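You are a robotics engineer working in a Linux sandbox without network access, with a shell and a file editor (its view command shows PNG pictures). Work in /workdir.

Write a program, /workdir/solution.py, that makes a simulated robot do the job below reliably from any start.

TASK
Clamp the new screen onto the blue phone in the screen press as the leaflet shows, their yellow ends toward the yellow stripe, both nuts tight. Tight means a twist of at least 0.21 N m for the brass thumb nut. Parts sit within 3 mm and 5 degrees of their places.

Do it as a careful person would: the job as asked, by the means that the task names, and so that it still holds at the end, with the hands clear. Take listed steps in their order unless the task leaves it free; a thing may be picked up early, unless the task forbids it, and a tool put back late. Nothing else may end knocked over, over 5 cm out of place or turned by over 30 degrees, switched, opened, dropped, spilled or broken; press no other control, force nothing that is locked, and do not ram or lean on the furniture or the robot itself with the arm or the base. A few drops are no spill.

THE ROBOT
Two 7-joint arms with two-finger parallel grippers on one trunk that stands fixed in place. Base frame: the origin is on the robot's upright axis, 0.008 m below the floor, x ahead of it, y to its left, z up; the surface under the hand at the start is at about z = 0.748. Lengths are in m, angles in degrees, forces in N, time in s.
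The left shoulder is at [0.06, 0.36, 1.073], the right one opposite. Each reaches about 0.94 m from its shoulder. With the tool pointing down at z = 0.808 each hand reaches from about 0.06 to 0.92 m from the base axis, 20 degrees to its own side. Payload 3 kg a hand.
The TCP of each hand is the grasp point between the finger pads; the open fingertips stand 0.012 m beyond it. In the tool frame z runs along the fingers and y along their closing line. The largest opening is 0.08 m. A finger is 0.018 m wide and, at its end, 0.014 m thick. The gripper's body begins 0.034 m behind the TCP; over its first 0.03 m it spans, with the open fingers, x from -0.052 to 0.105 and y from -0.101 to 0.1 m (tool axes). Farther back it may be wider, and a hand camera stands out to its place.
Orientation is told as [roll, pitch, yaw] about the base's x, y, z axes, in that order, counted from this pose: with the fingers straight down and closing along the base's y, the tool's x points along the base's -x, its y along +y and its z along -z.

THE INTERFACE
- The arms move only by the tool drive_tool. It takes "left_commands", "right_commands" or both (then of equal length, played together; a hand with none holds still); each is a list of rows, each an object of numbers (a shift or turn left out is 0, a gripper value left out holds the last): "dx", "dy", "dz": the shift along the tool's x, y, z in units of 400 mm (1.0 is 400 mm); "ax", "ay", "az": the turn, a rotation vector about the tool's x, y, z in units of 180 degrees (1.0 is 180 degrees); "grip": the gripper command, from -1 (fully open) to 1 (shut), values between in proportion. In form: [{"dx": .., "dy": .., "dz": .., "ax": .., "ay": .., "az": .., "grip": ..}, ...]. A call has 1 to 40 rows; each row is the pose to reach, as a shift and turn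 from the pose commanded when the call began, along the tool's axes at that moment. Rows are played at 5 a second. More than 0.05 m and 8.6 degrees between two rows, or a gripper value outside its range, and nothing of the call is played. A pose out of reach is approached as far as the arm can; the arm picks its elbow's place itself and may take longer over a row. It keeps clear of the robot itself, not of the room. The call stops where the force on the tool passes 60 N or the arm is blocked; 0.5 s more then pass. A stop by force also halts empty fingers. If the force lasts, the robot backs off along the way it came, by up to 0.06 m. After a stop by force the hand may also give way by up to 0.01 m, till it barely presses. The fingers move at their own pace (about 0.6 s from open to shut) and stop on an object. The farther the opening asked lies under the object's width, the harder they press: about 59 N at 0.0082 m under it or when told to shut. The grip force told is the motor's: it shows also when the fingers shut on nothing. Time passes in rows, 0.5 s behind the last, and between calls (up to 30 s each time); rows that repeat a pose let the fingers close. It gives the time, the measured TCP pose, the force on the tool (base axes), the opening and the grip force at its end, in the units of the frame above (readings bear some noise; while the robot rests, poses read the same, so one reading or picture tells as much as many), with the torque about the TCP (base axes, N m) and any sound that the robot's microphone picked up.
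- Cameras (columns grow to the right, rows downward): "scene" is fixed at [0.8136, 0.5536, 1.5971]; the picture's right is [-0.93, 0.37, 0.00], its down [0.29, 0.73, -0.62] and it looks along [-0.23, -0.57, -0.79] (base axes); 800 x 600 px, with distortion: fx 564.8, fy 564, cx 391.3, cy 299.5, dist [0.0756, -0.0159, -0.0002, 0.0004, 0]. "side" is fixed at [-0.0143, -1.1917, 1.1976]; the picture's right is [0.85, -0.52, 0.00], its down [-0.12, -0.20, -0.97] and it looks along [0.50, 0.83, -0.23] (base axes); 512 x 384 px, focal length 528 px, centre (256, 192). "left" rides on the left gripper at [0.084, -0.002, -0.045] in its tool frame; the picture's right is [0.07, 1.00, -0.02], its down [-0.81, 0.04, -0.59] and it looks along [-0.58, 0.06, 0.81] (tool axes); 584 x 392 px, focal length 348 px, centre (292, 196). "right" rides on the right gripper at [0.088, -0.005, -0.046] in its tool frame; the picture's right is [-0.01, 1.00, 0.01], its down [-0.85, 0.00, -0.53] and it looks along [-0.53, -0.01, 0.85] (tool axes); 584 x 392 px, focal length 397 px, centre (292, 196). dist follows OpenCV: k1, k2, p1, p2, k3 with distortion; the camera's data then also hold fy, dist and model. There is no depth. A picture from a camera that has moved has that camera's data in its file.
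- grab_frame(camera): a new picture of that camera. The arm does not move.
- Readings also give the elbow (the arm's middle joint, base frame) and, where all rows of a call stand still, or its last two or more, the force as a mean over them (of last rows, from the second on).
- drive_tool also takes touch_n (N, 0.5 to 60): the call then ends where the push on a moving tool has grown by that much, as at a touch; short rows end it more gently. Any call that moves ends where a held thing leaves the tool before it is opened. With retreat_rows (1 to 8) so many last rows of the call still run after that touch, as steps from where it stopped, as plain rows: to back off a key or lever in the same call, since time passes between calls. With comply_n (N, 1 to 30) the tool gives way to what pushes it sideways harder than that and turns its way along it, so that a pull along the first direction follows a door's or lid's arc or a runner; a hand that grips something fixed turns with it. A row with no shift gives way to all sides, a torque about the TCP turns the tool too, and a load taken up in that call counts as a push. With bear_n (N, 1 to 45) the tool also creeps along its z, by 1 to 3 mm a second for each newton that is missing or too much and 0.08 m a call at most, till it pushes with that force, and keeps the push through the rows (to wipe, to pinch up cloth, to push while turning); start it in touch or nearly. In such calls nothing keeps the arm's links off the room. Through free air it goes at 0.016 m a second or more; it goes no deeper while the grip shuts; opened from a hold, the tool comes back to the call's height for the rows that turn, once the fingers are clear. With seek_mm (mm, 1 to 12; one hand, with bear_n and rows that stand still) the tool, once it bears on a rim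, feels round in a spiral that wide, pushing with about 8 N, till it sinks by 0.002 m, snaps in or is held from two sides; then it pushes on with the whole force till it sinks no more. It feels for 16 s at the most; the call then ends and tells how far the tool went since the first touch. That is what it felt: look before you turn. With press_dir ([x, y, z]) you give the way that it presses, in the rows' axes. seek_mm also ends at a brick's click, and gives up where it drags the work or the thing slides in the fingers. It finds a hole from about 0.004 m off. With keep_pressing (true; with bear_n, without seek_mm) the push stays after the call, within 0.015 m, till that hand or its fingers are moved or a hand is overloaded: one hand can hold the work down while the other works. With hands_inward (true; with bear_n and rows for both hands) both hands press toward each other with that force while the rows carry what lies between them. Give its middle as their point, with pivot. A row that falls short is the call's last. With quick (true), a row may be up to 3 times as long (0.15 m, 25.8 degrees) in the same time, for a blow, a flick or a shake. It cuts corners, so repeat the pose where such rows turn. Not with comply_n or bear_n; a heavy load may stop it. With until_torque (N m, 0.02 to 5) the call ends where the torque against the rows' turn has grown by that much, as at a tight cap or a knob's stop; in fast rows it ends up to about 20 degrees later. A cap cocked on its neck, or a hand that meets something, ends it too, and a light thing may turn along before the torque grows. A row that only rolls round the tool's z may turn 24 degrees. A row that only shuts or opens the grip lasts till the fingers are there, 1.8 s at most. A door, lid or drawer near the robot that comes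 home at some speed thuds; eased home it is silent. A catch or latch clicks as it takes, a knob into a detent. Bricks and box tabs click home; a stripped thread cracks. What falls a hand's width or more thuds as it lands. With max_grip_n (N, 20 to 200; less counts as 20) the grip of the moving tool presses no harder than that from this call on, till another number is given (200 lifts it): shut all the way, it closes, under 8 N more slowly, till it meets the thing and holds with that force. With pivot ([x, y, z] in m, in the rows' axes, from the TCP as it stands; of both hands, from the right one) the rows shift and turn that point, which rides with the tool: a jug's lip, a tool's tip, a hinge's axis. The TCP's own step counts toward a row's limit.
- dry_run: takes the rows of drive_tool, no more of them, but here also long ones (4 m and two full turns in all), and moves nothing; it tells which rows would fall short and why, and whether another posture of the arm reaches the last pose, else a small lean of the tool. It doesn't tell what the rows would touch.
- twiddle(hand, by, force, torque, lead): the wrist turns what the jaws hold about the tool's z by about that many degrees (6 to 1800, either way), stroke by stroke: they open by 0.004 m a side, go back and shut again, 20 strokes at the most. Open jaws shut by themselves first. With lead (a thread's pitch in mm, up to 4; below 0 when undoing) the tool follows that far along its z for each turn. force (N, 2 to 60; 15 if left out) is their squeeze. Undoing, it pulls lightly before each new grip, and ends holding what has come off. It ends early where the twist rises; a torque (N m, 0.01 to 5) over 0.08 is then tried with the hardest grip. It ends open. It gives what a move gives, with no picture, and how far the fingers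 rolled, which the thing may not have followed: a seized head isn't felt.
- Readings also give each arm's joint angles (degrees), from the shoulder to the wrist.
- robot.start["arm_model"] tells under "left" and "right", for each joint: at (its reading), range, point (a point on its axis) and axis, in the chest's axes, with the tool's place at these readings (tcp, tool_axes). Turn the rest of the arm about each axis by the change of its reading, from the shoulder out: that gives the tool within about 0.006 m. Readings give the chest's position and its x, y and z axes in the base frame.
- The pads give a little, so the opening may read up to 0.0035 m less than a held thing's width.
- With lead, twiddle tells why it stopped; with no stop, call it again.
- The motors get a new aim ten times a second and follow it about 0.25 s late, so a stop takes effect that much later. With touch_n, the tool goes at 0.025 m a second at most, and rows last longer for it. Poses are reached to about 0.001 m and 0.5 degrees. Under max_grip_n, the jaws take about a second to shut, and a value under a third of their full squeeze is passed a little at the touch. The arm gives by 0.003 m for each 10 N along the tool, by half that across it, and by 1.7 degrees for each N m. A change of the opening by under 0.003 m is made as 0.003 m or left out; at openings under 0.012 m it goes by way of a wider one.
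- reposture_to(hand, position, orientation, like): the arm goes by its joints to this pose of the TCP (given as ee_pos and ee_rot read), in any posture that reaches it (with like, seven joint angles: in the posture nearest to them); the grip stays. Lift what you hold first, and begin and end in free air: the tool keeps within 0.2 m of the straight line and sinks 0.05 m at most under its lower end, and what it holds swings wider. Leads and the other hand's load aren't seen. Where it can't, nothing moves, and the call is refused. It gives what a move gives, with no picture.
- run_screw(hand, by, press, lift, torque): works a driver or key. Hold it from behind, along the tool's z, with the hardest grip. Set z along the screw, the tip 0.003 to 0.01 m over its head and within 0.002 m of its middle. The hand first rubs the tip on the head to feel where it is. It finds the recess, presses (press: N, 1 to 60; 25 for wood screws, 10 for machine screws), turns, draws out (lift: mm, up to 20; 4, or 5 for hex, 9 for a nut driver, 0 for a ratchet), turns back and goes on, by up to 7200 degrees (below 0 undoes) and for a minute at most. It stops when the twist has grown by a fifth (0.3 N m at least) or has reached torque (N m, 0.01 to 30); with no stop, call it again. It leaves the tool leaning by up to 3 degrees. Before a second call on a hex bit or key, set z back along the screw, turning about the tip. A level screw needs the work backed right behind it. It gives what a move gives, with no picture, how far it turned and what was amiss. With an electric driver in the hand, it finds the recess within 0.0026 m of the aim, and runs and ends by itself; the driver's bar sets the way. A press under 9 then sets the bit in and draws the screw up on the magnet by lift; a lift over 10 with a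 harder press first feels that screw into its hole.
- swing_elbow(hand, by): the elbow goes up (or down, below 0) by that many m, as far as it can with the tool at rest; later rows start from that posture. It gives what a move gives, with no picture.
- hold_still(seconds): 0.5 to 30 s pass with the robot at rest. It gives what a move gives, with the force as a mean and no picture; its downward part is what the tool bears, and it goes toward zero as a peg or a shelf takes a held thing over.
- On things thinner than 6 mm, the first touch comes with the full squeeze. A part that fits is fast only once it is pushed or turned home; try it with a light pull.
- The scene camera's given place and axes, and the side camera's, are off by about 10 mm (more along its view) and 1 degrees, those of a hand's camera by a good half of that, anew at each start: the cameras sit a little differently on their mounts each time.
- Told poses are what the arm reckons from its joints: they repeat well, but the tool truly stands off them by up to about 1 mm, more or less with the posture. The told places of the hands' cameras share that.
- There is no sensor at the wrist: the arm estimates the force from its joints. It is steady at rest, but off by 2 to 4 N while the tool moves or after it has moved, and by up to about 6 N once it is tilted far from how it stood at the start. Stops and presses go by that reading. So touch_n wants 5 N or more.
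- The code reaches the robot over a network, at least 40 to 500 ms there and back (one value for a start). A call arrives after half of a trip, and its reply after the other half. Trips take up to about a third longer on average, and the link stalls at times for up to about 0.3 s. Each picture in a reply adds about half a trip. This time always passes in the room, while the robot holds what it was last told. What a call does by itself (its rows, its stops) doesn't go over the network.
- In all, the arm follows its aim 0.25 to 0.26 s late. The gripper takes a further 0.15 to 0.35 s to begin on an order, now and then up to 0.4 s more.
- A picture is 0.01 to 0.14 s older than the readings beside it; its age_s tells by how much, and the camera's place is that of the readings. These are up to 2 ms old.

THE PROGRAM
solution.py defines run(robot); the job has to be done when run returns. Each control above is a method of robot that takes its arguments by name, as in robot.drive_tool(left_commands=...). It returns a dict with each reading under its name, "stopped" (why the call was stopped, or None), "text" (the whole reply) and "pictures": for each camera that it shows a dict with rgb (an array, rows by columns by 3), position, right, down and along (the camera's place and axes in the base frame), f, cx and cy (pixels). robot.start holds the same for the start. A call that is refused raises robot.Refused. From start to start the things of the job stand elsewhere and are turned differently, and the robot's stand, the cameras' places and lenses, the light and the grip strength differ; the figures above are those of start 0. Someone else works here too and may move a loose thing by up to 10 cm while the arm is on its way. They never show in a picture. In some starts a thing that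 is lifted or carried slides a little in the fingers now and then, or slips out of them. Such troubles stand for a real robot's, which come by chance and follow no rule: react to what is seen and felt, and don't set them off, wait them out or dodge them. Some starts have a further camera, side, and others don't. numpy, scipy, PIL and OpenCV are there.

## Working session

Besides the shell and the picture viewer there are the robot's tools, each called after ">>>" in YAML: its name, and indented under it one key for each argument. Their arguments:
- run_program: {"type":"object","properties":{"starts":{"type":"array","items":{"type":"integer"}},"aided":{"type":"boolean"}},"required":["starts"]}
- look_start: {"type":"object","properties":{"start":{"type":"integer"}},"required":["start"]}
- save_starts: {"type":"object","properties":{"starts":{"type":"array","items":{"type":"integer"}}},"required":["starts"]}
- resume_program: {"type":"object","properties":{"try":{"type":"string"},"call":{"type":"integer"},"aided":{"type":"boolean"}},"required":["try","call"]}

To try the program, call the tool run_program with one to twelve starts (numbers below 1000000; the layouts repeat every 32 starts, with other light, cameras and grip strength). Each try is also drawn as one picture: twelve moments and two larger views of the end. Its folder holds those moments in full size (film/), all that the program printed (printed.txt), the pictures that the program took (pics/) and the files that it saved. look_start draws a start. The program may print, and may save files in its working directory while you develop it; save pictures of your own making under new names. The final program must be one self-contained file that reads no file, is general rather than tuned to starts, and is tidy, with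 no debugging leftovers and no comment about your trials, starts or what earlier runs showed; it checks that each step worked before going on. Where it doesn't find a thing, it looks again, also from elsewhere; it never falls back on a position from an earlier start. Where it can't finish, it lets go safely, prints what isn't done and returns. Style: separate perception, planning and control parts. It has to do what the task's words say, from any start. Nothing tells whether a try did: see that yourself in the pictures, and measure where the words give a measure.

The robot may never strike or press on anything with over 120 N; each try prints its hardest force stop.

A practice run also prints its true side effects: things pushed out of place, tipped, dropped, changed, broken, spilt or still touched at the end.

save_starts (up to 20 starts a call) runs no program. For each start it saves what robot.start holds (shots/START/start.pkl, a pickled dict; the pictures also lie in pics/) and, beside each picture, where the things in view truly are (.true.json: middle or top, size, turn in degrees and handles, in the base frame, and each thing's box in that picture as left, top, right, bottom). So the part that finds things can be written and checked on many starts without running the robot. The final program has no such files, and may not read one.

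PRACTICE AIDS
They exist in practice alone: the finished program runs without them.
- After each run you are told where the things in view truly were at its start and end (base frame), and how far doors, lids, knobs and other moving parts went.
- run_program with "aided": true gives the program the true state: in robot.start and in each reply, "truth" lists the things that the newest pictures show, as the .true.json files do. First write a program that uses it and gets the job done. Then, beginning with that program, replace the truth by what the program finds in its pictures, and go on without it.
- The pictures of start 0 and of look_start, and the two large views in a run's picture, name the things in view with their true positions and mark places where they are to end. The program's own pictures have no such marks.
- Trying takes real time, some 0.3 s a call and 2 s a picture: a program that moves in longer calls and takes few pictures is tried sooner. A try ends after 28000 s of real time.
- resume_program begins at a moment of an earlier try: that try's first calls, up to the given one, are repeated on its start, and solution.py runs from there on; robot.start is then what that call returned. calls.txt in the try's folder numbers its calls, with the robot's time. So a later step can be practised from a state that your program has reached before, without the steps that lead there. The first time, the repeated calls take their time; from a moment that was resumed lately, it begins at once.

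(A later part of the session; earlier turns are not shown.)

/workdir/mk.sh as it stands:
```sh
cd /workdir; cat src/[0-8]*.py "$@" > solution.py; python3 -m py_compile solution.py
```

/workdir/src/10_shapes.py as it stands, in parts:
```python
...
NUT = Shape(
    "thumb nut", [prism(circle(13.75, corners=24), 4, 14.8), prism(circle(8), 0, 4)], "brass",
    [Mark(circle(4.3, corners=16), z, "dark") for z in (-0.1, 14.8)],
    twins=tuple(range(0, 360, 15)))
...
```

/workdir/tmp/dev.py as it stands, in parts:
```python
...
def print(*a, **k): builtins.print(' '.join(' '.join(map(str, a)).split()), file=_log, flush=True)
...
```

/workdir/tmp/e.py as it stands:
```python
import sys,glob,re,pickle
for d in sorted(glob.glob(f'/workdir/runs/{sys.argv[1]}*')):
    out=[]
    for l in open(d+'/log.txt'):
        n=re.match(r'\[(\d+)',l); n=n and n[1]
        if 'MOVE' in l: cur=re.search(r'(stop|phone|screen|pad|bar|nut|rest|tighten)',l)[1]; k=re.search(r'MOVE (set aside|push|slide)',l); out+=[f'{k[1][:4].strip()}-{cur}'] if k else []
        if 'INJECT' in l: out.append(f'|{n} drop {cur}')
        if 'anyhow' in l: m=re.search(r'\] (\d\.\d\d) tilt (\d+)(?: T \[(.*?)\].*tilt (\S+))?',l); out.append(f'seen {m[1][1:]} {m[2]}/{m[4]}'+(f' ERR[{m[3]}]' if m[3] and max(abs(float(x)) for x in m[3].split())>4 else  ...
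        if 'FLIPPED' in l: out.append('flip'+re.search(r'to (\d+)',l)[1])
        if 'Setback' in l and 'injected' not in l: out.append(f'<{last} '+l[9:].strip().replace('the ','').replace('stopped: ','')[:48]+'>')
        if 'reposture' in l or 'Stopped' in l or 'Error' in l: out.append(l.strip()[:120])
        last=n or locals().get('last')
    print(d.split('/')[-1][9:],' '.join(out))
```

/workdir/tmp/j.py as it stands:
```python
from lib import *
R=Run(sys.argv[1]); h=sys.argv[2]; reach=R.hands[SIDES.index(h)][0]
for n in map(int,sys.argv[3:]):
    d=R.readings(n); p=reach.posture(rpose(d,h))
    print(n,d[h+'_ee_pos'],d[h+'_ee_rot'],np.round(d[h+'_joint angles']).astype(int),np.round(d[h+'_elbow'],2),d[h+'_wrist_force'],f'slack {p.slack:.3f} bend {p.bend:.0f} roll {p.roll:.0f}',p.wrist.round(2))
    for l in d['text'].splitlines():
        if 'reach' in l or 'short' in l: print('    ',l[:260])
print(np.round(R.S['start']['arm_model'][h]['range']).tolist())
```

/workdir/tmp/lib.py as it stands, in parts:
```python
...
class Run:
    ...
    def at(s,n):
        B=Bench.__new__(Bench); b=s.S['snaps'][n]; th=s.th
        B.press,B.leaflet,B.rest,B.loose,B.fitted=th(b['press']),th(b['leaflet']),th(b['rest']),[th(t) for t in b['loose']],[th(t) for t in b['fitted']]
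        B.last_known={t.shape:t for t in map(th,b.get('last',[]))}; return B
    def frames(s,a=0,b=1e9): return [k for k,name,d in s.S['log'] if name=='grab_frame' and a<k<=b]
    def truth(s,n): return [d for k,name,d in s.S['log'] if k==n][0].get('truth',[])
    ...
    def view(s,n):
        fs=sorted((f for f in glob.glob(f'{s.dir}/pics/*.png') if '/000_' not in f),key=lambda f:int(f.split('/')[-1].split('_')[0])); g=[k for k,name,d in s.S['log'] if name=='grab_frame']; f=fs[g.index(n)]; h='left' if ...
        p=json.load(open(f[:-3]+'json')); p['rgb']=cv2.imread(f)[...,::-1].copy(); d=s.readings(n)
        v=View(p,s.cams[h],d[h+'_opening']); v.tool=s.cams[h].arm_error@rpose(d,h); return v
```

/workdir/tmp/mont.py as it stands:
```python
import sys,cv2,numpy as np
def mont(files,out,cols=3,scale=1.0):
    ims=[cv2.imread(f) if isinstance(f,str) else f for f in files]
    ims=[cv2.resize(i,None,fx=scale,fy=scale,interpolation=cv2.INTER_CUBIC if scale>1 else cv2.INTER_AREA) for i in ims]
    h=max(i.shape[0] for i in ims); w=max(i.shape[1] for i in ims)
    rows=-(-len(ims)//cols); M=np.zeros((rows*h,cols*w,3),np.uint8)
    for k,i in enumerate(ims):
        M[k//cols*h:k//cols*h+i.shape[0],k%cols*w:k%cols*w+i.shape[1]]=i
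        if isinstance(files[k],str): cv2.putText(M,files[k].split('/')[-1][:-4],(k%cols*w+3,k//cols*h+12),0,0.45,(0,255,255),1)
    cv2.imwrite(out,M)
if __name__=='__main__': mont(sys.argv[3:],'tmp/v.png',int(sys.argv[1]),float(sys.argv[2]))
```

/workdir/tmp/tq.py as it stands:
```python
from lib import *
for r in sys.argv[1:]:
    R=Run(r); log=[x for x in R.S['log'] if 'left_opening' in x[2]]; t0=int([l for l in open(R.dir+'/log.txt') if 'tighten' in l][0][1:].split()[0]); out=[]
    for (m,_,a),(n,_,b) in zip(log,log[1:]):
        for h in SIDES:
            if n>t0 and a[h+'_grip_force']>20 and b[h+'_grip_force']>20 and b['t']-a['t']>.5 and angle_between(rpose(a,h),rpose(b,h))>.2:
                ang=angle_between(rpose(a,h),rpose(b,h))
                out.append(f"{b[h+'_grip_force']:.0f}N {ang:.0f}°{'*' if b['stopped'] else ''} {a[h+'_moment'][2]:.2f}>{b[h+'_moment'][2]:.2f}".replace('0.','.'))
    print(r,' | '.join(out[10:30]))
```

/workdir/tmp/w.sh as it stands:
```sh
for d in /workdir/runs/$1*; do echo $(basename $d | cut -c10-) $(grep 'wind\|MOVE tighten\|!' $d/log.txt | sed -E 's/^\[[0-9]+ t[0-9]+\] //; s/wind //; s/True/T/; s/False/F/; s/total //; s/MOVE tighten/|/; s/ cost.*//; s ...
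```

>>> run_program:
  starts: [130,135,137,139,140,150]
  aided: true

```text
start 130: the program ran to its end; ended at 1415 s after 582 calls; force stops 0; side effects: none; picture: runs/022_start130/film.png
truly, at the start (base frame, m): corner stop middle [0.645, 0.187, 0.752], turned 26.0 degrees; corner stop middle [0.716, 0.167, 0.752], turned -51.0 degrees; corner stop middle [0.665, 0.001, 0.752], turned -165.0 degrees; corner stop middle [0.867, 0.321, 0.752], turned -50.0 degrees; screenless blue phone middle [0.62, -0.229, 0.765], turned 94.0 degrees; new white screen middle [0.713, -0.22, 0.762], turned 84.0 degrees; red press pad middle [0.48, -0.031, 0.748], turned -93.0 degrees; black pressure bar middle [0.659, 0.382, 0.748], turned 109.0 degrees; brass thumb nut middle [0.768, 0.246, 0.751], turned -58.0 degrees; brass thumb nut middle [0.674, 0.045, 0.751], turned 115.0 degrees; cotton bud pot middle [0.56, 0.281, 0.791], turned 154.0 degrees; cleaning alcohol bottle middle [0.459, 0.371, 0.814], turned -159.0 degrees; ribbed parts rest middle [0.669, -0.225, 0.752], turned -86.0 degrees
truly, at the end (base frame, m): corner stop middle [0.836, 0.007, 0.769], turned -97.0 degrees; corner stop middle [0.776, 0.014, 0.769], turned 173.0 degrees; corner stop middle [0.792, 0.145, 0.769], turned 83.0 degrees; corner stop middle [0.852, 0.138, 0.769], turned -7.0 degrees; screenless blue phone middle [0.814, 0.075, 0.765], turned -97.0 degrees; new white screen middle [0.814, 0.075, 0.77], turned -97.0 degrees; red press pad middle [0.814, 0.075, 0.777], turned 83.0 degrees; black pressure bar middle [0.814, 0.076, 0.788], turned -97.0 degrees; brass thumb nut middle [0.827, 0.181, 0.802], turned 34.0 degrees; brass thumb nut middle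 [0.801, -0.029, 0.802], turned -108.0 degrees; cleaning alcohol bottle middle [0.459, 0.371, 0.814], turned -159.0 degrees; cotton bud pot middle [0.56, 0.281, 0.791], turned 154.0 degrees; new green battery pack middle [0.577, -0.53, 0.749], turned -135.0 degrees; yellow battery cover middle [0.546, -0.677, 0.748], turned -94.0 degrees; ribbed parts rest middle [0.664, -0.262, 0.752], turned -79.0 degrees; steel thumb screw middle [0.723, -0.504, 0.761], turned -97.0 degrees

start 135: the program ran to its end; ended at 748 s after 529 calls; force stops 0; side effects: press nut was dropped, not set down; picture: runs/022_start135/film.png
truly, at the start (base frame, m): corner stop middle [0.808, 0.129, 0.755], turned 59.0 degrees; corner stop middle [0.678, -0.038, 0.755], turned -64.0 degrees; corner stop middle [0.849, 0.245, 0.755], turned -176.0 degrees; corner stop middle [0.752, 0.184, 0.755], turned 98.0 degrees; screenless blue phone middle [0.707, -0.397, 0.77], turned -159.0 degrees; new white screen middle [0.794, -0.466, 0.768], turned -119.0 degrees; red press pad middle [0.474, -0.35, 0.752], turned -81.0 degrees; black pressure bar middle [0.581, 0.16, 0.752], turned -105.0 degrees; brass thumb nut middle [0.789, 0.084, 0.755], turned 155.0 degrees; brass thumb nut middle [0.497, -0.128, 0.755], turned -148.0 degrees; cleaning alcohol bottle middle [0.586, -0.297, 0.818], turned 129.0 degrees; cotton bud pot middle [0.614, -0.155, 0.795], turned 12.0 degrees; ribbed parts rest middle [0.749, -0.445, 0.757], turned -116.0 degrees
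truly, at the end (base frame, m): corner stop middle [0.765, -0.056, 0.772], turned 86.0 degrees; corner stop middle [0.814, -0.182, 0.772], turned -94.0 degrees; corner stop middle [0.757, -0.179, 0.772], turned 177.0 degrees; corner stop middle [0.822, -0.06, 0.772], turned -4.0 degrees; screenless blue phone middle [0.789, -0.119, 0.767], turned -94.0 degrees; new white screen middle [0.789, -0.119, 0.773], turned -94.0 degrees; red press pad middle [0.789, -0.119, 0.78], turned -94.0 degrees; black pressure bar middle [0.789, -0.119, 0.79], turned -94.0 degrees; brass thumb nut middle [0.796, -0.02, 0.809], turned -27.0 degrees; brass thumb nut middle [0.664, -0.175, 0.755], turned -106.0 degrees; cleaning alcohol bottle middle [0.586, -0.297, 0.818], turned 129.0 degrees; cotton bud pot middle [0.614, -0.155, 0.795], turned 12.0 degrees

start 137: the program ran to its end; ended at 1347 s after 677 calls; force stops 1, the hardest at 60 N; side effects: none; picture: runs/022_start137/film.png
truly, at the start (base frame, m): corner stop middle [0.59, 0.237, 0.745], turned 125.0 degrees; corner stop middle [0.733, 0.091, 0.745], turned -45.0 degrees; corner stop middle [0.812, 0.168, 0.745], turned 88.0 degrees; corner stop middle [0.611, 0.06, 0.745], turned 25.0 degrees; screenless blue phone middle [0.62, -0.238, 0.759], turned -123.0 degrees; new white screen middle [0.698, -0.283, 0.757], turned 61.0 degrees; red press pad middle [0.573, -0.43, 0.742], turned -19.0 degrees; black pressure bar middle [0.575, -0.051, 0.742], turned 165.0 degrees; brass thumb nut middle [0.899, 0.205, 0.744], turned 116.0 degrees; brass thumb nut middle [0.65, 0.167, 0.744], turned 109.0 degrees; ribbed parts rest middle [0.662, -0.262, 0.746], turned -120.0 degrees; cotton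 bud pot middle [0.794, -0.43, 0.784], turned 5.0 degrees
truly, at the end (base frame, m): corner stop middle [0.85, -0.02, 0.761], turned -11.0 degrees; corner stop middle [0.829, -0.141, 0.761], turned -100.0 degrees; corner stop middle [0.795, -0.011, 0.761], turned 83.0 degrees; corner stop middle [0.774, -0.131, 0.761], turned 170.0 degrees; screenless blue phone middle [0.812, -0.076, 0.757], turned -100.0 degrees; new white screen middle [0.812, -0.075, 0.762], turned -100.0 degrees; red press pad middle [0.813, -0.076, 0.769], turned -100.0 degrees; black pressure bar middle [0.812, -0.076, 0.779], turned 81.0 degrees; brass thumb nut middle [0.828, 0.021, 0.791], turned -167.0 degrees; brass thumb nut middle [0.795, -0.173, 0.791], turned 61.0 degrees; new green battery pack middle [0.593, -0.617, 0.743], turned -116.0 degrees; ribbed parts rest middle [0.662, -0.262, 0.746], turned -120.0 degrees

start 139: the program ran to its end; ended at 1303 s after 605 calls; force stops 0; side effects: press bar was dropped, not set down; picture: runs/022_start139/film.png
truly, at the start (base frame, m): corner stop middle [0.691, 0.23, 0.748], turned 35.0 degrees; corner stop middle [0.555, 0.217, 0.748], turned -123.0 degrees; corner stop middle [0.672, -0.024, 0.748], turned -42.0 degrees; corner stop middle [0.717, 0.151, 0.748], turned -37.0 degrees; screenless blue phone middle [0.694, -0.369, 0.763], turned -35.0 degrees; new white screen middle [0.784, -0.305, 0.761], turned -52.0 degrees; red press pad middle [0.455, -0.22, 0.745], turned 124.0 degrees; black pressure bar middle [0.546, 0.045, 0.745], turned 92.0 degrees; brass thumb nut middle [0.758, 0.287, 0.748], turned -73.0 degrees; brass thumb nut middle [0.62, 0.234, 0.748], turned -149.0 degrees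; cleaning alcohol bottle middle [0.603, -0.195, 0.811], turned -92.0 degrees; ribbed parts rest middle [0.746, -0.328, 0.75], turned -58.0 degrees
truly, at the end (base frame, m): corner stop middle [0.731, -0.129, 0.763], turned -179.0 degrees; corner stop middle [0.781, -0.012, 0.763], turned 1.0 degrees; corner stop middle [0.784, -0.127, 0.763], turned -89.0 degrees; corner stop middle [0.727, -0.013, 0.763], turned 92.0 degrees; screenless blue phone middle [0.756, -0.07, 0.76], turned -89.0 degrees; new white screen middle [0.756, -0.07, 0.765], turned -88.0 degrees; red press pad middle [0.758, -0.071, 0.771], turned -87.0 degrees; black pressure bar middle [0.756, -0.07, 0.78], turned 92.0 degrees; brass thumb nut middle [0.759, -0.164, 0.792], turned 142.0 degrees; brass thumb nut middle [0.753, 0.023, 0.792], turned -33.0 degrees; cleaning alcohol bottle middle [0.603, -0.195, 0.811], turned -92.0 degrees

start 140: the program ran to its end; ended at 1351 s after 661 calls; force stops 0; side effects: none; picture: runs/022_start140/film.png
truly, at the start (base frame, m): corner stop middle [0.662, 0.105, 0.739], turned -61.0 degrees; corner stop middle [0.719, -0.037, 0.739], turned -166.0 degrees; corner stop middle [0.805, 0.301, 0.739], turned 107.0 degrees; corner stop middle [0.582, 0.007, 0.739], turned 94.0 degrees; screenless blue phone middle [0.797, -0.212, 0.752], turned 107.0 degrees; new white screen middle [0.885, -0.185, 0.749], turned 98.0 degrees; red press pad middle [0.578, -0.127, 0.736], turned -58.0 degrees; black pressure bar middle [0.496, 0.233, 0.736], turned 124.0 degrees; brass thumb nut middle [0.729, 0.308, 0.739], turned 93.0 degrees; brass thumb nut middle [0.651, 0.244, 0.739], turned -33.0 degrees; cotton bud pot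 middle [0.584, -0.364, 0.778], turned -76.0 degrees
truly, at the end (base frame, m): corner stop middle [0.802, -0.009, 0.756], turned -166.0 degrees; corner stop middle [0.859, 0.005, 0.756], turned -76.0 degrees; corner stop middle [0.769, 0.116, 0.756], turned 104.0 degrees; corner stop middle [0.827, 0.131, 0.756], turned 15.0 degrees; screenless blue phone middle [0.814, 0.061, 0.752], turned -76.0 degrees; new white screen middle [0.815, 0.061, 0.758], turned -75.0 degrees; red press pad middle [0.815, 0.061, 0.765], turned 104.0 degrees; black pressure bar middle [0.814, 0.061, 0.775], turned -76.0 degrees; brass thumb nut middle [0.789, 0.163, 0.789], turned -99.0 degrees; brass thumb nut middle [0.84, -0.04, 0.789], turned 82.0 degrees; cotton bud pot middle [0.584, -0.364, 0.778], turned -76.0 degrees

start 150: the program ran to its end; ended at 1381 s after 751 calls; force stops 0; side effects: none; picture: runs/022_start150/film.png
truly, at the start (base frame, m): corner stop middle [0.806, 0.114, 0.755], turned 95.0 degrees; corner stop middle [0.734, 0.019, 0.755], turned 22.0 degrees; corner stop middle [0.723, 0.205, 0.755], turned 48.0 degrees; corner stop middle [0.67, 0.121, 0.755], turned 114.0 degrees; screenless blue phone middle [0.795, -0.313, 0.769], turned 60.0 degrees; new white screen middle [0.903, -0.349, 0.767], turned 77.0 degrees; red press pad middle [0.476, -0.039, 0.753], turned -116.0 degrees; black pressure bar middle [0.609, 0.257, 0.753], turned 73.0 degrees; brass thumb nut middle [0.745, -0.193, 0.755], turned 150.0 degrees; brass thumb nut middle [0.633, -0.092, 0.755], turned -77.0 degrees; cleaning alcohol bottle middle [0.947, 0.285, 0.819], turned 147.0 degrees
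truly, at the end (base frame, m): corner stop middle [0.803, -0.023, 0.77], turned 99.0 degrees; corner stop middle [0.822, -0.135, 0.77], turned -170.0 degrees; corner stop middle [0.874, -0.126, 0.77], turned -80.0 degrees; corner stop middle [0.855, -0.014, 0.77], turned 10.0 degrees; screenless blue phone middle [0.839, -0.075, 0.767], turned -80.0 degrees; new white screen middle [0.839, -0.074, 0.772], turned -80.0 degrees; red press pad middle [0.839, -0.075, 0.778], turned 100.0 degrees; black pressure bar middle [0.839, -0.075, 0.787], turned 100.0 degrees; brass thumb nut middle [0.854, -0.166, 0.799], turned -74.0 degrees; brass thumb nut middle [0.823, 0.016, 0.799], turned 129.0 degrees
```

```bash
cd /workdir; python3 tmp/e.py 022 | sed 's/no hand can bring thumb nut to its seat/NOPLAN/g; s/left arm stopped in row [0-9]* (left hand): held th[a-z]*/SLIP/g; s/right arm stopped in row [0-9]* (right hand): held t[a-z]*/SLIP/g; s/seen //g'; sh tmp/w.sh 022 | sed 's/.*|//'; tail -qn2 runs/022*/log.txt | grep -v END | sort | uniq -c
```

```text
130 <108 corner stop is no longer where it was> .99 2/0 |166 drop screen .96 0/0 |209 drop bar .46 12/0 ERR[-277.7 9.6 -25.5] .46 12/0 ERR[-277.7 9.6 -25.5] |269 drop bar .99 5/5 set-bar .96 1/0 |340 drop nut .84 4/0
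135 set-stop |171 drop screen .97 0/0 |213 drop bar .81 0/0 |242 drop nut .97 0/0 |264 drop nut .69 3/0 |288 drop nut <321 NOPLAN> <347 NOPLAN> <373 NOPLAN> <399 NOPLAN> <425 NOPLAN> <451 NOPLAN> <477 NOPLAN> <503 NOPLAN> <529 NOPLAN> Stopped, as there were too many setbacks. Not done: seat the thumb nuts; put the parts rest back; do up both nuts; take 
137 .85 4/0 |201 drop bar .93 7/5 set-bar |246 drop bar .96 2/0 <257 no hand can bring pressure bar to its seat> .95 0/0 <264 no hand can bring pressure bar to its seat> .96 1/0 <271 no hand can bring pressure bar to its seat> .95 0/0 <278 no hand can bring pressure bar to its seat> .96 0/0 push-bar <300 pressure bar does not lie as it seemed to> |328 drop nut .95 3/0 |356 drop nut .83 2/0 |379 drop nut .84 2/0 |403 drop nut .86 2/0
139 set-stop |172 drop screen .98 0/0 |218 drop bar .96 3/0 |243 drop bar .77 3/0 <273 SLIP> .97 179/180 set-nut <292 SLIP> .94 178/180 set-nut .86 90/90 set-nut .88 5/0 |364 drop nut .64 5/0 |393 drop nut .70 7/0
140 set-phone slid-rest |184 drop screen .94 5/5 set-screen |266 drop bar .91 7/7 set-bar |312 drop bar .82 1/0 |337 drop nut .94 6/0 |365 drop nut .84 1/0 |394 drop nut .87 9/4 |424 drop nut .77 2/0 slid-rest
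150 <99 SLIP> .98 2/0 set-stop <161 SLIP> .99 3/0 set-stop <227 SLIP> .00 13/14 set-phone slid-rest |331 drop bar .97 2/0 <366 thumb nut does not lie as it seemed to> |377 drop nut .87 7/0 |407 drop nut .65 7/0 slid-rest
 left 168,0 (0.01) t4 T4 T5 t4
135 ! heard: thud
 right 168,0 (0.48) t3 F30 F30 f30 t3
 right 168,15 (0.06) t0 T26 F30 t0
 left 168,0 (0.00) t1 T7 T0 t0
 right 72,15 (0.06) t0 T1 F30 t0
      5 Done: the screen is clamped onto the phone and both nuts are tight.
      1 Stopped, as there were too many setbacks. Not done: seat the thumb nuts; put the parts rest back; do up both nuts; take the hands clear.
```

```bash
cd /workdir; for p in 022_start139:243 022_start135:213 022_start135:288 022_start140:312 019_start67:273 019_start67:298 019_start74:143 019_start74:166 019_start72:324 019_start69:374; do echo $p $(grep "^\[${p#*:} .*INJECT" runs/${p%:*}/log.txt | sed 's/.*from//'); done; cd tmp; cat > tr.py <<'E'
from lib import *
R=Run(sys.argv[1]); last=None
for n in R.frames():
    for t in R.truth(n):
        if sys.argv[2] in t['name']:
            c=np.r_[t['centre'],t['yaw']/500]
            if last is None or norm(c-last)>.002: print(f'(seen {pn}) ' if last is not None else '',n,t['centre'],t['yaw']); last=c
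            pn=n
E
python3 tr.py 022_start130 rest; grep -B3 -A1 'passed\|60 N\|force on the tool' ../runs/022_start137/log.txt | grep -v 'changed by' | grep -B3 -A1 'stop:' | cut -c1-170 | head; sed -i 's/out\[10:30\]/out[int(__import__("os").environ.get("A",10)):][:14]/' tq.py;  A=-7 python3 tq.py 022_start137; A=11 python3 tq.py 022_start137
```

```text
022_start139:243 [ 0. 0. 109.]
022_start135:213 [-0. -0. 47.]
022_start135:288 [-130. -60. 105.]
022_start140:312 [ 0. -0. 58.]
019_start67:273 [-1. 0. 41.]
019_start67:298 [ 0. -0. 42.]
019_start74:143 [ 0. -1. 36.]
019_start74:166 [ 0. 0. 50.]
019_start72:324 [ 0. -0. 69.]
019_start69:374 [-0. 0. 58.]
 1 [0.669, -0.225, 0.752] -86.0
(seen 198)  216 [0.664, -0.262, 0.752] -79.0
[122 t202] in_hand [ 0.1 -0.4 0.3 -0.3 0.9 0.5] 0.93 T [-0. -0.3 -0.5] yaw -0 tilt 3
[123 t205] feel 4.1 [ 2.7 -2.5 -1.1]
[123 t205] holds -0.5 33.6
[124 t214] stop: in row 2 (left hand): the force on the tool passed its limit at 60 N (the readings
[124 t214] seek ['left hand out of reach, approached as far as the arm can: row 2 (row 2: the arm is stretched; short by 0.0 m and 0.0 degrees)', "left joints allow a tur
022_start137 34N 168° .38>.27 | 34N 4°* -.13>.01 | 34N 2°* -.22>-.14 | 35N 31° -.02>-.01 | 34N 30° -.05>-.13 | 34N 31° .08>-.06 | 34N 4°* -.17>-.30
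022_start137 34N 168° .06>-.19 | 34N 82°* -.04>.02 | 34N 27°* .02>.12 | 34N 30° .08>.46 | 34N 30° .04>.37 | 34N 1°* -.02>-.02 | 34N 104° .32>.00 | 34N 104° .19>.03 | 34N 105° .24>-.22 | 34N 104° .22>-.10 | 34N 104° .17>-.09 | 34N 104° .26>-.10 | 34N 104° .34>-.05 | 34N 104° .18>-.24
```

```bash
cd /workdir; grep '^\[\(19[89]\|20[0-9]\|21[0-9]\|22[0-9]\|23[0-9]\|24[0-9]\|25[0-9]\) ' runs/022_start130/log.txt | grep -v 'still_there\|holds' | cut -c1-150; echo; grep '^\[\(11[0-9]\|12[0-9]\|13[0-9]\) ' runs/022_start137/log.txt | grep -v 'still_there\|holds' | cut -c1-420 | tail -14; cd tmp; python3 j.py 022_start137 left 123 124 | cut -c1-220 | head -3
```

```text
[198 t425] inspect 2 [ 0.1 -0.7 -0.4 0.5 0.8 -0.1] 0.82 T [ 0.2 -0.6 0.6] yaw -0 tilt 0
[198 t425] MOVE seat left pressure bar [65.9 38.2 74.7] [81.4 7.7 78.2] w51 cost 2.2 tilt 15 lean 0 drop -0.0
[204 t439] feel 1.2 [ 0.8 -0.6 0.8]
[206 t441] in_hand [-0.1 0. 0.5 -0. 0.1 0.1] 1.00 T [0.1 0.4 0.7] yaw -0 tilt 0
[209 t449] INJECT drop from [ -1. 1. 102.]
[214 t456] SEARCH pressure bar
[220 t468] anyhow 62 3 1s [ 90.6 -13.7 77.3] 0.46 tilt 12 T [-277.7 9.6 -25.5] yaw -37 tilt 0
[229 t492] anyhow 100 6 2s [ 90.6 -13.7 77.3] 0.46 tilt 12 T [-277.7 9.6 -25.5] yaw -37 tilt 0
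[258 t547] lacking 0 free 1
[258 t547] MOVE seat left pressure bar [ 62.8 -12.7 74.7] [81.4 7.7 78.2] w51 cost 1.7 tilt 10 lean 0 drop -0.0

[116 t193] feel 0.3 [ 1.3 -0.7 -0.1]
[118 t195] in_hand [-0.8 0.3 0.7 -0.2 -0.4 0.3] 0.89 T [ 0.1 -0.4 -0. ] yaw 0 tilt 0
[122 t202] in_hand [ 0.1 -0.4 0.3 -0.3 0.9 0.5] 0.93 T [-0. -0.3 -0.5] yaw -0 tilt 3
[123 t205] stop: in row 11 (left hand): the force on the tool changed by as much as was asked; the
[123 t205] feel 4.1 [ 2.7 -2.5 -1.1]
[124 t214] stop: in row 2 (left hand): the force on the tool passed its limit at 60 N (the readings
[124 t214] seek ['left hand out of reach, approached as far as the arm can: row 2 (row 2: the arm is stretched; short by 0.0 m and 0.0 degrees)', "left joints allow a turn about the tool's z of: [60.0, -270.0]", 'the left tool went since the first touch: [0.0035, -0.0009, -0.0031]', 'stops so far: 1, the hardest at 60 N', 'stopped in row 2 (left hand): the force on the tool passed its limit at 60 N (the readings are 
[129 t218] inspect 2 [-0.3 0. -0.5 2.4 1.2 -1.4] 0.95 T [-0.3 -0.7 0.2] yaw -1 tilt 0
[129 t218] MOVE seat right phone [ 62. -23.8 75.9] [81.2 -7.6 75.3] w57 cost 2.7 tilt 0 lean 0 drop 0.0
[138 t236] feel 0.8 [0. 0.4 0.8]
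123 [0.8508, -0.0214, 0.7841] [-3.6, 35.1, 168.1] [  18   82   21   40  -53   32 -137] [0.36 0.23 1.04] [2.7, -2.5, -1.1] slack 0.007 bend 27 roll -144 [0.68 0.05 0.91]
124 [0.8544, -0.0222, 0.7748] [-3.6, 34.8, 166.6] [  19   88   22   31  -50   34 -143] [0.35 0.23 1.01] [-1.6, 0.8, 3.0] slack 0.002 bend 29 roll -149 [0.69 0.05 0.9 ]
     left hand out of reach, approached as far as the arm can: row 2 (row 2: the arm is stretched; short by 0.0 m and 0.0 degrees)
```

```bash
cd /workdir/tmp; cat > n3.py <<'E'
from lib import *
ims=[]
R=Run('022_start130'); ims+=[R.view(n).rgb[...,::-1] for n in R.frames(209,230)[:2]]
R=Run('022_start137'); ims+=[R.view(n).rgb[...,::-1] for n in R.frames(246,257)[:2]]
R=Run('022_start135'); ns=sorted(R.S['snaps']); print(ns[-12:]); B=R.at(ns[-1]); print([(t.shape.name,t.middle) for t in B.loose],B.last_known[NUT].middle); fr=R.frames(288,321); print(fr); ims+=[R.view(n).rgb[...,::-1] for n in (fr[0],fr[-4])]
mont(ims,'v.png',3,.8)
E
python3 n3.py; grep '^\[\(28[5-9]\|29[0-9]\|3[0-4][0-9]\) ' ../runs/022_start135/log.txt | cut -c1-150
```

```text
[253, 269, 277, 293, 321, 347, 373, 399, 425, 451, 477, 503]
[('bottle', array([ 0.586, -0.298,  0.877])), ('cotton bud pot', array([ 0.615, -0.155,  0.837]))] [ 0.664 -0.176  0.755]
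[297, 299, 301, 303, 305, 307, 309, 312, 314, 316, 318, 320]
[285 t462] in_hand [ 1.1 0.3 -0.8 -0. 0. 0. ] 1.00 T [-0.2 -0.3 1.2] yaw 32 tilt 0
[288 t467] ! heard: thud
[288 t467] INJECT drop from [-130. -60. 105.]
[291 t469] holds -27.5 25.1
[293 t472] SEARCH thumb nut
[321 t504] lacking 0 free 1
[321 t504] SEARCH thumb nut
[347 t536] lacking 0 free 1
[347 t536] SEARCH thumb nut
```

View /workdir/tmp/v.png

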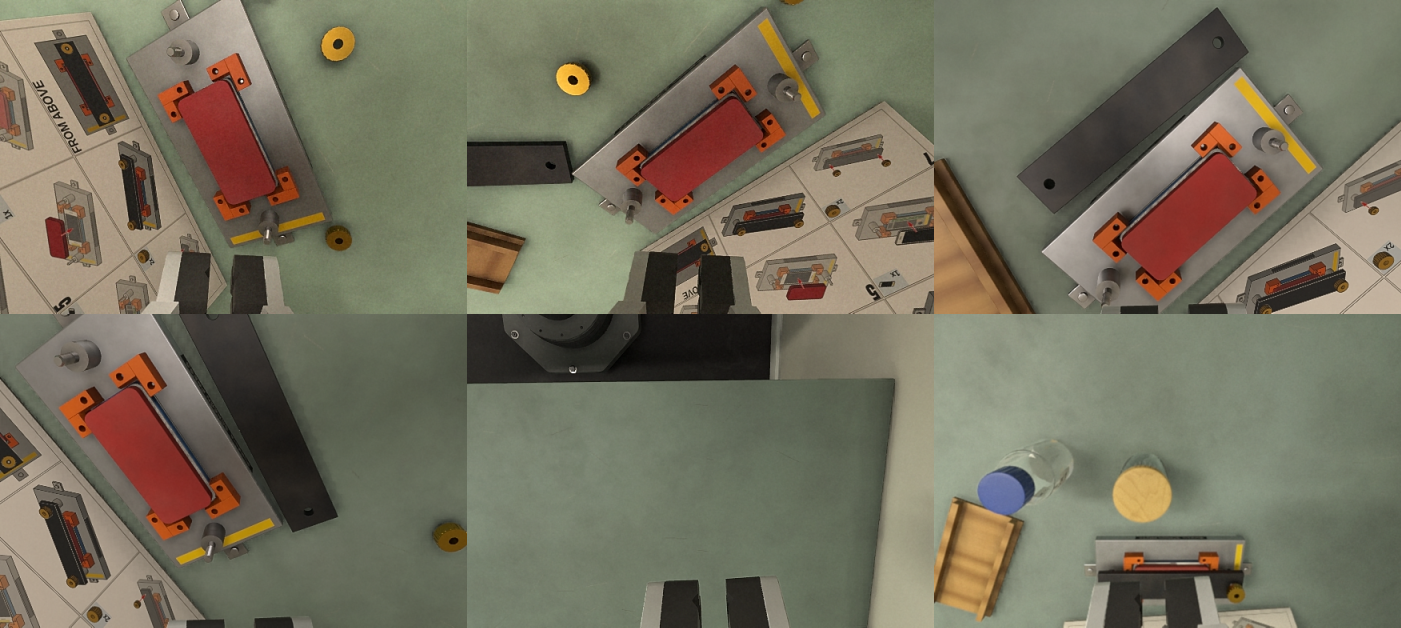

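```bash
cd /workdir && sh mk.sh && wc -l solution.py src/* && ls
```

```text
  2249 solution.py
   123 src/00_head.py
   157 src/10_shapes.py
   259 src/20_vision.py
   126 src/25_find.py
   211 src/27_parts.py
   140 src/28_bench.py
   235 src/30_space.py
   405 src/35_grasp.py
   156 src/40_control.py
   117 src/45_rig.py
   320 src/50_job.py
  4498 total
__pycache__
data
mk.sh
pics
runs
shots
solution.py
src
start0
tmp
```

```bash
cd /workdir && cat src/50_job*
```

```text
# =============================================================================
# Control: handling the parts
# =============================================================================

HOVER = 0.045           # how far over a grip the hand stops and feels its way down
JAMMED = 2.5 * MM       # a touch that comes this much too early has met something else


class Transfer:
    """One planned move, carried out with a check after each stage."""

    def __init__(self, rig, move):
        self.rig, self.bench, self.arm = rig, rig.bench, rig.arms[move.side]
        self.move, self.name = move, move.part.shape.name
        self.opening = move.width + 2 * FINGER_GAP

    def carry_out(self):
        move, arm = self.move, self.arm
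        if arm.is_contorted:
            self.rig.park(arm)
        arm.open(self.opening)
        part = self.size_up()
        taking = self.tool_at(part)
        if arm.feel_toward(taking) > JAMMED:
            arm.reach.missed.append(taking)
            raise Setback(f"the fingers met something beside the {self.name}")
        if move.kind in (PUSHING, SLIDING):
            self.drag()
        else:
            self.grip(part, taking)
            try:
                self.set_down(move.leaving @ inv(move.taking) @ move.part.pose)
            except Setback:
                self.bring_back(taking)
                raise
            self.inspect(part.at(move.goal))

    def tool_at(self, part):
        return part.pose @ inv(self.move.part.pose) @ self.move.taking

    def size_up(self):
        """Look at the part from above, then from close by; returns it as it truly lies."""
        views = [self.rig.look_over(self.arm, self.move.part, self.move.taking)]
        self.rig.travel(self.arm, shift(z=HOVER) @ self.tool_at(self.still_there(views)))
        return self.still_there(views + [self.arm.look()])

    def still_there(self, views):
        planned = self.move.part
        is_part = planned.shape in KIT
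        if is_part and len(views) > 1:
            part = on_true_face(fit_thing(planned, views, AT_ANY_HEIGHT, (12, 6, 3, 2)), views)
        else:
            part = fit_thing(planned, views, LYING_FLAT, (12, 6, 3, 2))
        support = fit_thing(part, views[-1:], reaches=(4, 2), least_shown=0.2).support
        if support < (0.5 if is_part else 0.2):
            if is_part:
                self.bench.forget(planned)
            else:
                self.bench.note_rest(views)
            raise Setback(f"the {self.name} is no longer where it was")
        if not is_near(part, planned.pose, 4 * MM, 5):
            self.bench.relocate(planned, part.pose)
            raise Setback(f"the {self.name} does not lie as it seemed to")
        return part

    def drag(self):
        """Push a part, or slide the rest, along what it lies on."""
        move, arm = self.move, self.arm
        start = place_of(arm.aim)
        if move.kind == SLIDING:
            arm.shut(25)
        arm.feel_toward(shift(*place_of(move.leaving) - place_of(move.taking)) @ arm.aim, 0, 15)
        self.bench.relocate(move.part, shift(*place_of(arm.aim)[:2] - start[:2]) @ move.part.pose)
        self.let_go()

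    def grip(self, part, taking):
        arm = self.arm
        arm.shut(HANDLING[part.shape].force)
        self.bench.forget(self.move.part)
        x, _, z = place_of(inv(arm.pose) @ taking)
        arm.load = part.at(shift(x, 0, z) @ inv(taking) @ part.pose)
        self.check_hold()

    def check_hold(self):
        if not 0.7 * self.move.width < self.arm.opening < self.move.width + 4 * MM:
            raise Setback(f"the jaws don't hold the {self.name}")

    def see_load(self, expected, spread):
        """The part in the tool's frame, as the hand's own camera shows it."""
        tool = self.arm.pose
        upright = shift(*place_of(tool)) @ turn(z=yaw_of(tool @ turn(z=90)) - 90)
        view = self.arm.look()
        if expected.shape is NUT:   # too little of it shows to tell a tilt
            spread = np.multiply(spread, (1, 1, 1, 0, 0, 0, 0))
        seen = max((fit_thing(expected.at(shift(z=-sag) @ tool @ expected.pose), [view], spread,
                              (12, 6, 3, 2), 0.15, upright) for sag in (0, 4 * MM, 8 * MM)),
                   key=by_support)
        return replace(seen, pose=inv(tool) @ seen.pose)

    def set_down(self, release):
        """Carry the part to this pose and let go, allowing for any slide in the jaws.

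        Seen so close, a part's pose has a bias; its change since the grip has none.
        """
        arm, gripped = self.arm, self.arm.load
        at_first = self.see_load(gripped, IN_THE_JAWS)
        arm.go([shift(z=0.015) @ arm.aim])
        room = self.bench.room()
        lift = 0.016 - room.headroom(carry(release, part_points(gripped)), room.SAFE)
        self.rig.travel(arm, shift(z=lift) @ release @ inv(gripped.pose))
        for _ in range(3):
            self.check_hold()
            now = self.see_load(at_first, SAGGING)
            has_slid = min(at_first.support, now.support) > 0.5 \
                and not is_near(now, at_first.pose, 1.5 * MM, 3)
            arm.load = gripped.at(now.pose @ inv(at_first.pose) @ gripped.pose) if has_slid else gripped
            if self.lower(release @ inv(arm.load.pose), lift):
                break
            arm.rise(0.012)
        else:
            arm.reach.missed.append(arm.pose)
            raise Setback(f"the {self.name} does not go down into its place")
        self.let_go()

    def lower(self, leaving, lift):
        """Go down to this tool pose, feeling round if the part catches; returns whether it did."""
        arm = self.arm
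        if distance(arm.aim, shift(z=lift) @ leaving) > 1.5 * MM:
            arm.go([shift(z=lift) @ leaving])
        arm.feel_toward(leaving, slow=lift)
        self.check_hold()
        if self.move.kind != SEATING:
            return True
        if arm.pose[2, 3] - leaving[2, 3] > JAMMED:
            arm.feel_round()
        return arm.pose[2, 3] - leaving[2, 3] < JAMMED

    def bring_back(self, taking):
        """Carry what the jaws still hold back over the spot that it came from."""
        with suppress(Setback):
            self.arm.shut(HANDLING[self.move.part.shape].force)
            self.check_hold()
            self.arm.rise(0.02)
            self.rig.travel(self.arm, shift(z=HOVER) @ taking)

    def let_go(self):
        self.arm.open(self.opening)
        self.arm.rise(HOVER)

    def inspect(self, placed):
        """Note the part if two views show it where it was put; else it has to be sought."""
        self.bench.loose.append(placed)
        try:
            views = [self.arm.look(), self.rig.look_over(self.arm, placed, self.arm.aim)]
        finally:
            self.bench.forget(placed)
        seen = fit_thing(placed, views, ANY_WAY, (12, 6, 3, 2))
        if seen.support > 0.6 and is_near(seen, placed.pose, 2.5 * MM, ASLANT):
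            self.bench.add(seen)


class Tightening:
    """Runs one nut down its thread, stroke by stroke, and does it up."""

    RUNNING_GRIP, HARDEST_GRIP = 45, 200
    # The arm's sense of twist is good to about 0.14 N m, so both lie above 0.21 N m.
    SEATED_TWIST, FINAL_TWIST = 0.35, 0.5
    MOST_TURNS = 8

    def __init__(self, rig, nut):
        self.rig, self.bench, self.nut = rig, rig.bench, nut
        self.done_up = nut.at(shift(z=self.bench.level(BAR_TOP) - nut.pose[2, 3]) @ nut.pose)
        self.stroke = plan_stroke(self.bench.room(nut), rig.hands, self.done_up)
        self.arm = rig.arms[self.stroke.side]

    def carry_out(self):
        arm, tools = self.arm, self.stroke.tools
        if arm.is_contorted:
            self.rig.park(arm)
        arm.open(self.stroke.width + 2 * FINGER_GAP)
        self.rig.travel(arm, shift(z=HOVER) @ tools[0])
        if arm.feel_toward(tools[0]) > JAMMED:
            arm.reach.missed.append(tools[0])
            raise Setback("the fingers met something beside the nut")
        for _ in range(int(self.MOST_TURNS * 360 / angle_between(tools[0], tools[-1]))):
            resisted = self.wind(tools, self.RUNNING_GRIP, self.SEATED_TWIST)
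            if resisted and self.nip_up(self.SEATED_TWIST):
                break
        for _ in range(2):
            self.nip_up(self.FINAL_TWIST)   # slippery pads give way short of it
        is_tight = any(self.nip_up(self.SEATED_TWIST) for _ in range(2))
        arm.rise(HOVER)
        if not self.is_down():
            self.bench.forget(self.nut)
            raise Setback("the nut has not come down onto the bar")
        if not is_tight:
            raise Setback("the nut did not get tight")

    def wind(self, tools, grip, twist):
        """Turn the nut along these poses and go back; returns whether the twist ended the turn."""
        arm = self.arm
        arm.shut(grip)
        if abs(arm.opening - self.stroke.width) > 4.5 * MM:
            self.bench.forget(self.nut)
            raise Setback("the nut is not on its stud")
        stopped = arm.follow(tools[1:], in_contact=True, until_torque=twist)
        arm.open(self.stroke.width + 2 * FINGER_GAP)
        if stopped and "torque" not in stopped:
            arm.reach.missed.append(arm.pose)
            raise Setback(f"the {arm.side} arm stopped: {stopped}")
        arm.go(tools[angle_between(tools, arm.pose).argmin()::-1])
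        return bool(stopped)

    def nip_up(self, twist):
        """A short, slow turn with the hardest grip; returns whether it met this twist."""
        tools = self.stroke.tools[:5]
        slowly = [blend(one, other, share) for one, other in zip(tools, tools[1:])
                  for share in np.arange(0, 1, 0.2)]
        return self.wind(np.array(slowly), self.HARDEST_GRIP, twist)

    def is_down(self):
        view = self.arm.look()
        seen = max((fit_thing(nut, [view], ON_ITS_AXIS, (14, 7, 4, 2))
                    for nut in (self.nut, self.done_up)), key=by_support)
        return seen.support > 0.4 and seen.pose[2, 3] - self.done_up.pose[2, 3] < 3.5 * MM


# =============================================================================
# The job
# =============================================================================

class Job:
    """The leaflet's steps, each tried again after a setback."""

    def __init__(self, robot):
        self.rig = Rig(robot)
        self.rest_home = None   # where the rest stood before it was slid
        self.tight = []

    @property
    def bench(self):
        return self.rig.bench

    def steps(self):
        yield "find the press and the parts", self.rig.get_bearings
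        for shape, count in KIT.items():
            yield f"seat the {shape.name}{'s' * (count > 1)}", lambda shape=shape: self.install(shape)
        yield "put the parts rest back", self.put_rest_back
        yield "do up both nuts", self.do_up_nuts
        yield "take the hands clear", self.rig.park

    def persist(self, step, tries=12):
        for _ in range(tries):
            try:
                return step()
            except Setback as setback:
                print(f"Setback: {setback}")
                self.get_clear()
        raise Unfinished("there were too many setbacks")

    def get_clear(self):
        """Lay down what a hand still holds, and draw the hands up out of the work."""
        for arm in self.rig.arms.values():
            if arm.load:
                part = arm.load.at(arm.pose @ arm.load.pose)
                self.bench.forget(part)
                arm.shut(HANDLING[part.shape].force)
                if arm.opening > 8 * MM:
                    arm.feel_toward(shift(z=self.bench.z - part.pose[2, 3]) @ arm.aim)
            if arm.load or arm.reading("grip_force") > 2:
                arm.open(arm.opening + 2 * FINGER_GAP)
            if self.bench and arm.aim[2, 3] < self.bench.level(STUD_TOP + 30):
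                arm.rise(HOVER)

    def install(self, shape):
        for _ in range(6 * KIT[shape]):
            if not self.bench.free_seats(shape):
                return
            if self.bench.lacking(shape):
                self.rig.search(shape)
                if not self.bench.free_seats(shape):
                    return
            if not self.bench.lying(shape):
                raise Unfinished(f"the {shape.name} was not found")
            move = MovePlanner(self.bench, self.rig.hands, shape).next_move()
            if move.kind == SLIDING and self.rest_home is None:
                self.rest_home = move.part.pose
            Transfer(self.rig, move).carry_out()
        raise Unfinished(f"the {shape.name} does not stay in its seat")

    def do_up_nuts(self):
        """Tighten both nuts; after a setback with one, the other has its turn first."""
        self.install(NUT)
        for nut in [part for part in self.bench.fitted if part.shape is NUT and part not in self.tight]:
            self.bench.fitted.sort(key=lambda part: part is nut)
            Tightening(self.rig, nut).carry_out()
            self.tight.append(nut)

    def put_rest_back(self):
        if self.rest_home is not None and distance(self.bench.rest.pose, self.rest_home) > 0.025:
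            move = next(plan_slides(self.bench, self.rig.hands, [self.rest_home]))
            if not np.isfinite(move.cost):
                raise Unfinished("no hand can slide the parts rest back")
            Transfer(self.rig, move).carry_out()


def run(robot):
    job = Job(robot)
    to_do = list(job.steps())
    try:
        while to_do:
            job.persist(to_do[0][1])
            to_do.pop(0)
        print("Done: the screen is clamped onto the phone and both nuts are tight.")
    except (Unfinished, robot.Refused) as reason:
        print(f"Stopped, as {reason}. Not done: {'; '.join(name for name, _ in to_do)}.")
        with suppress(Setback, robot.Refused):
            job.get_clear()
            if job.bench:
                job.rig.park()
```

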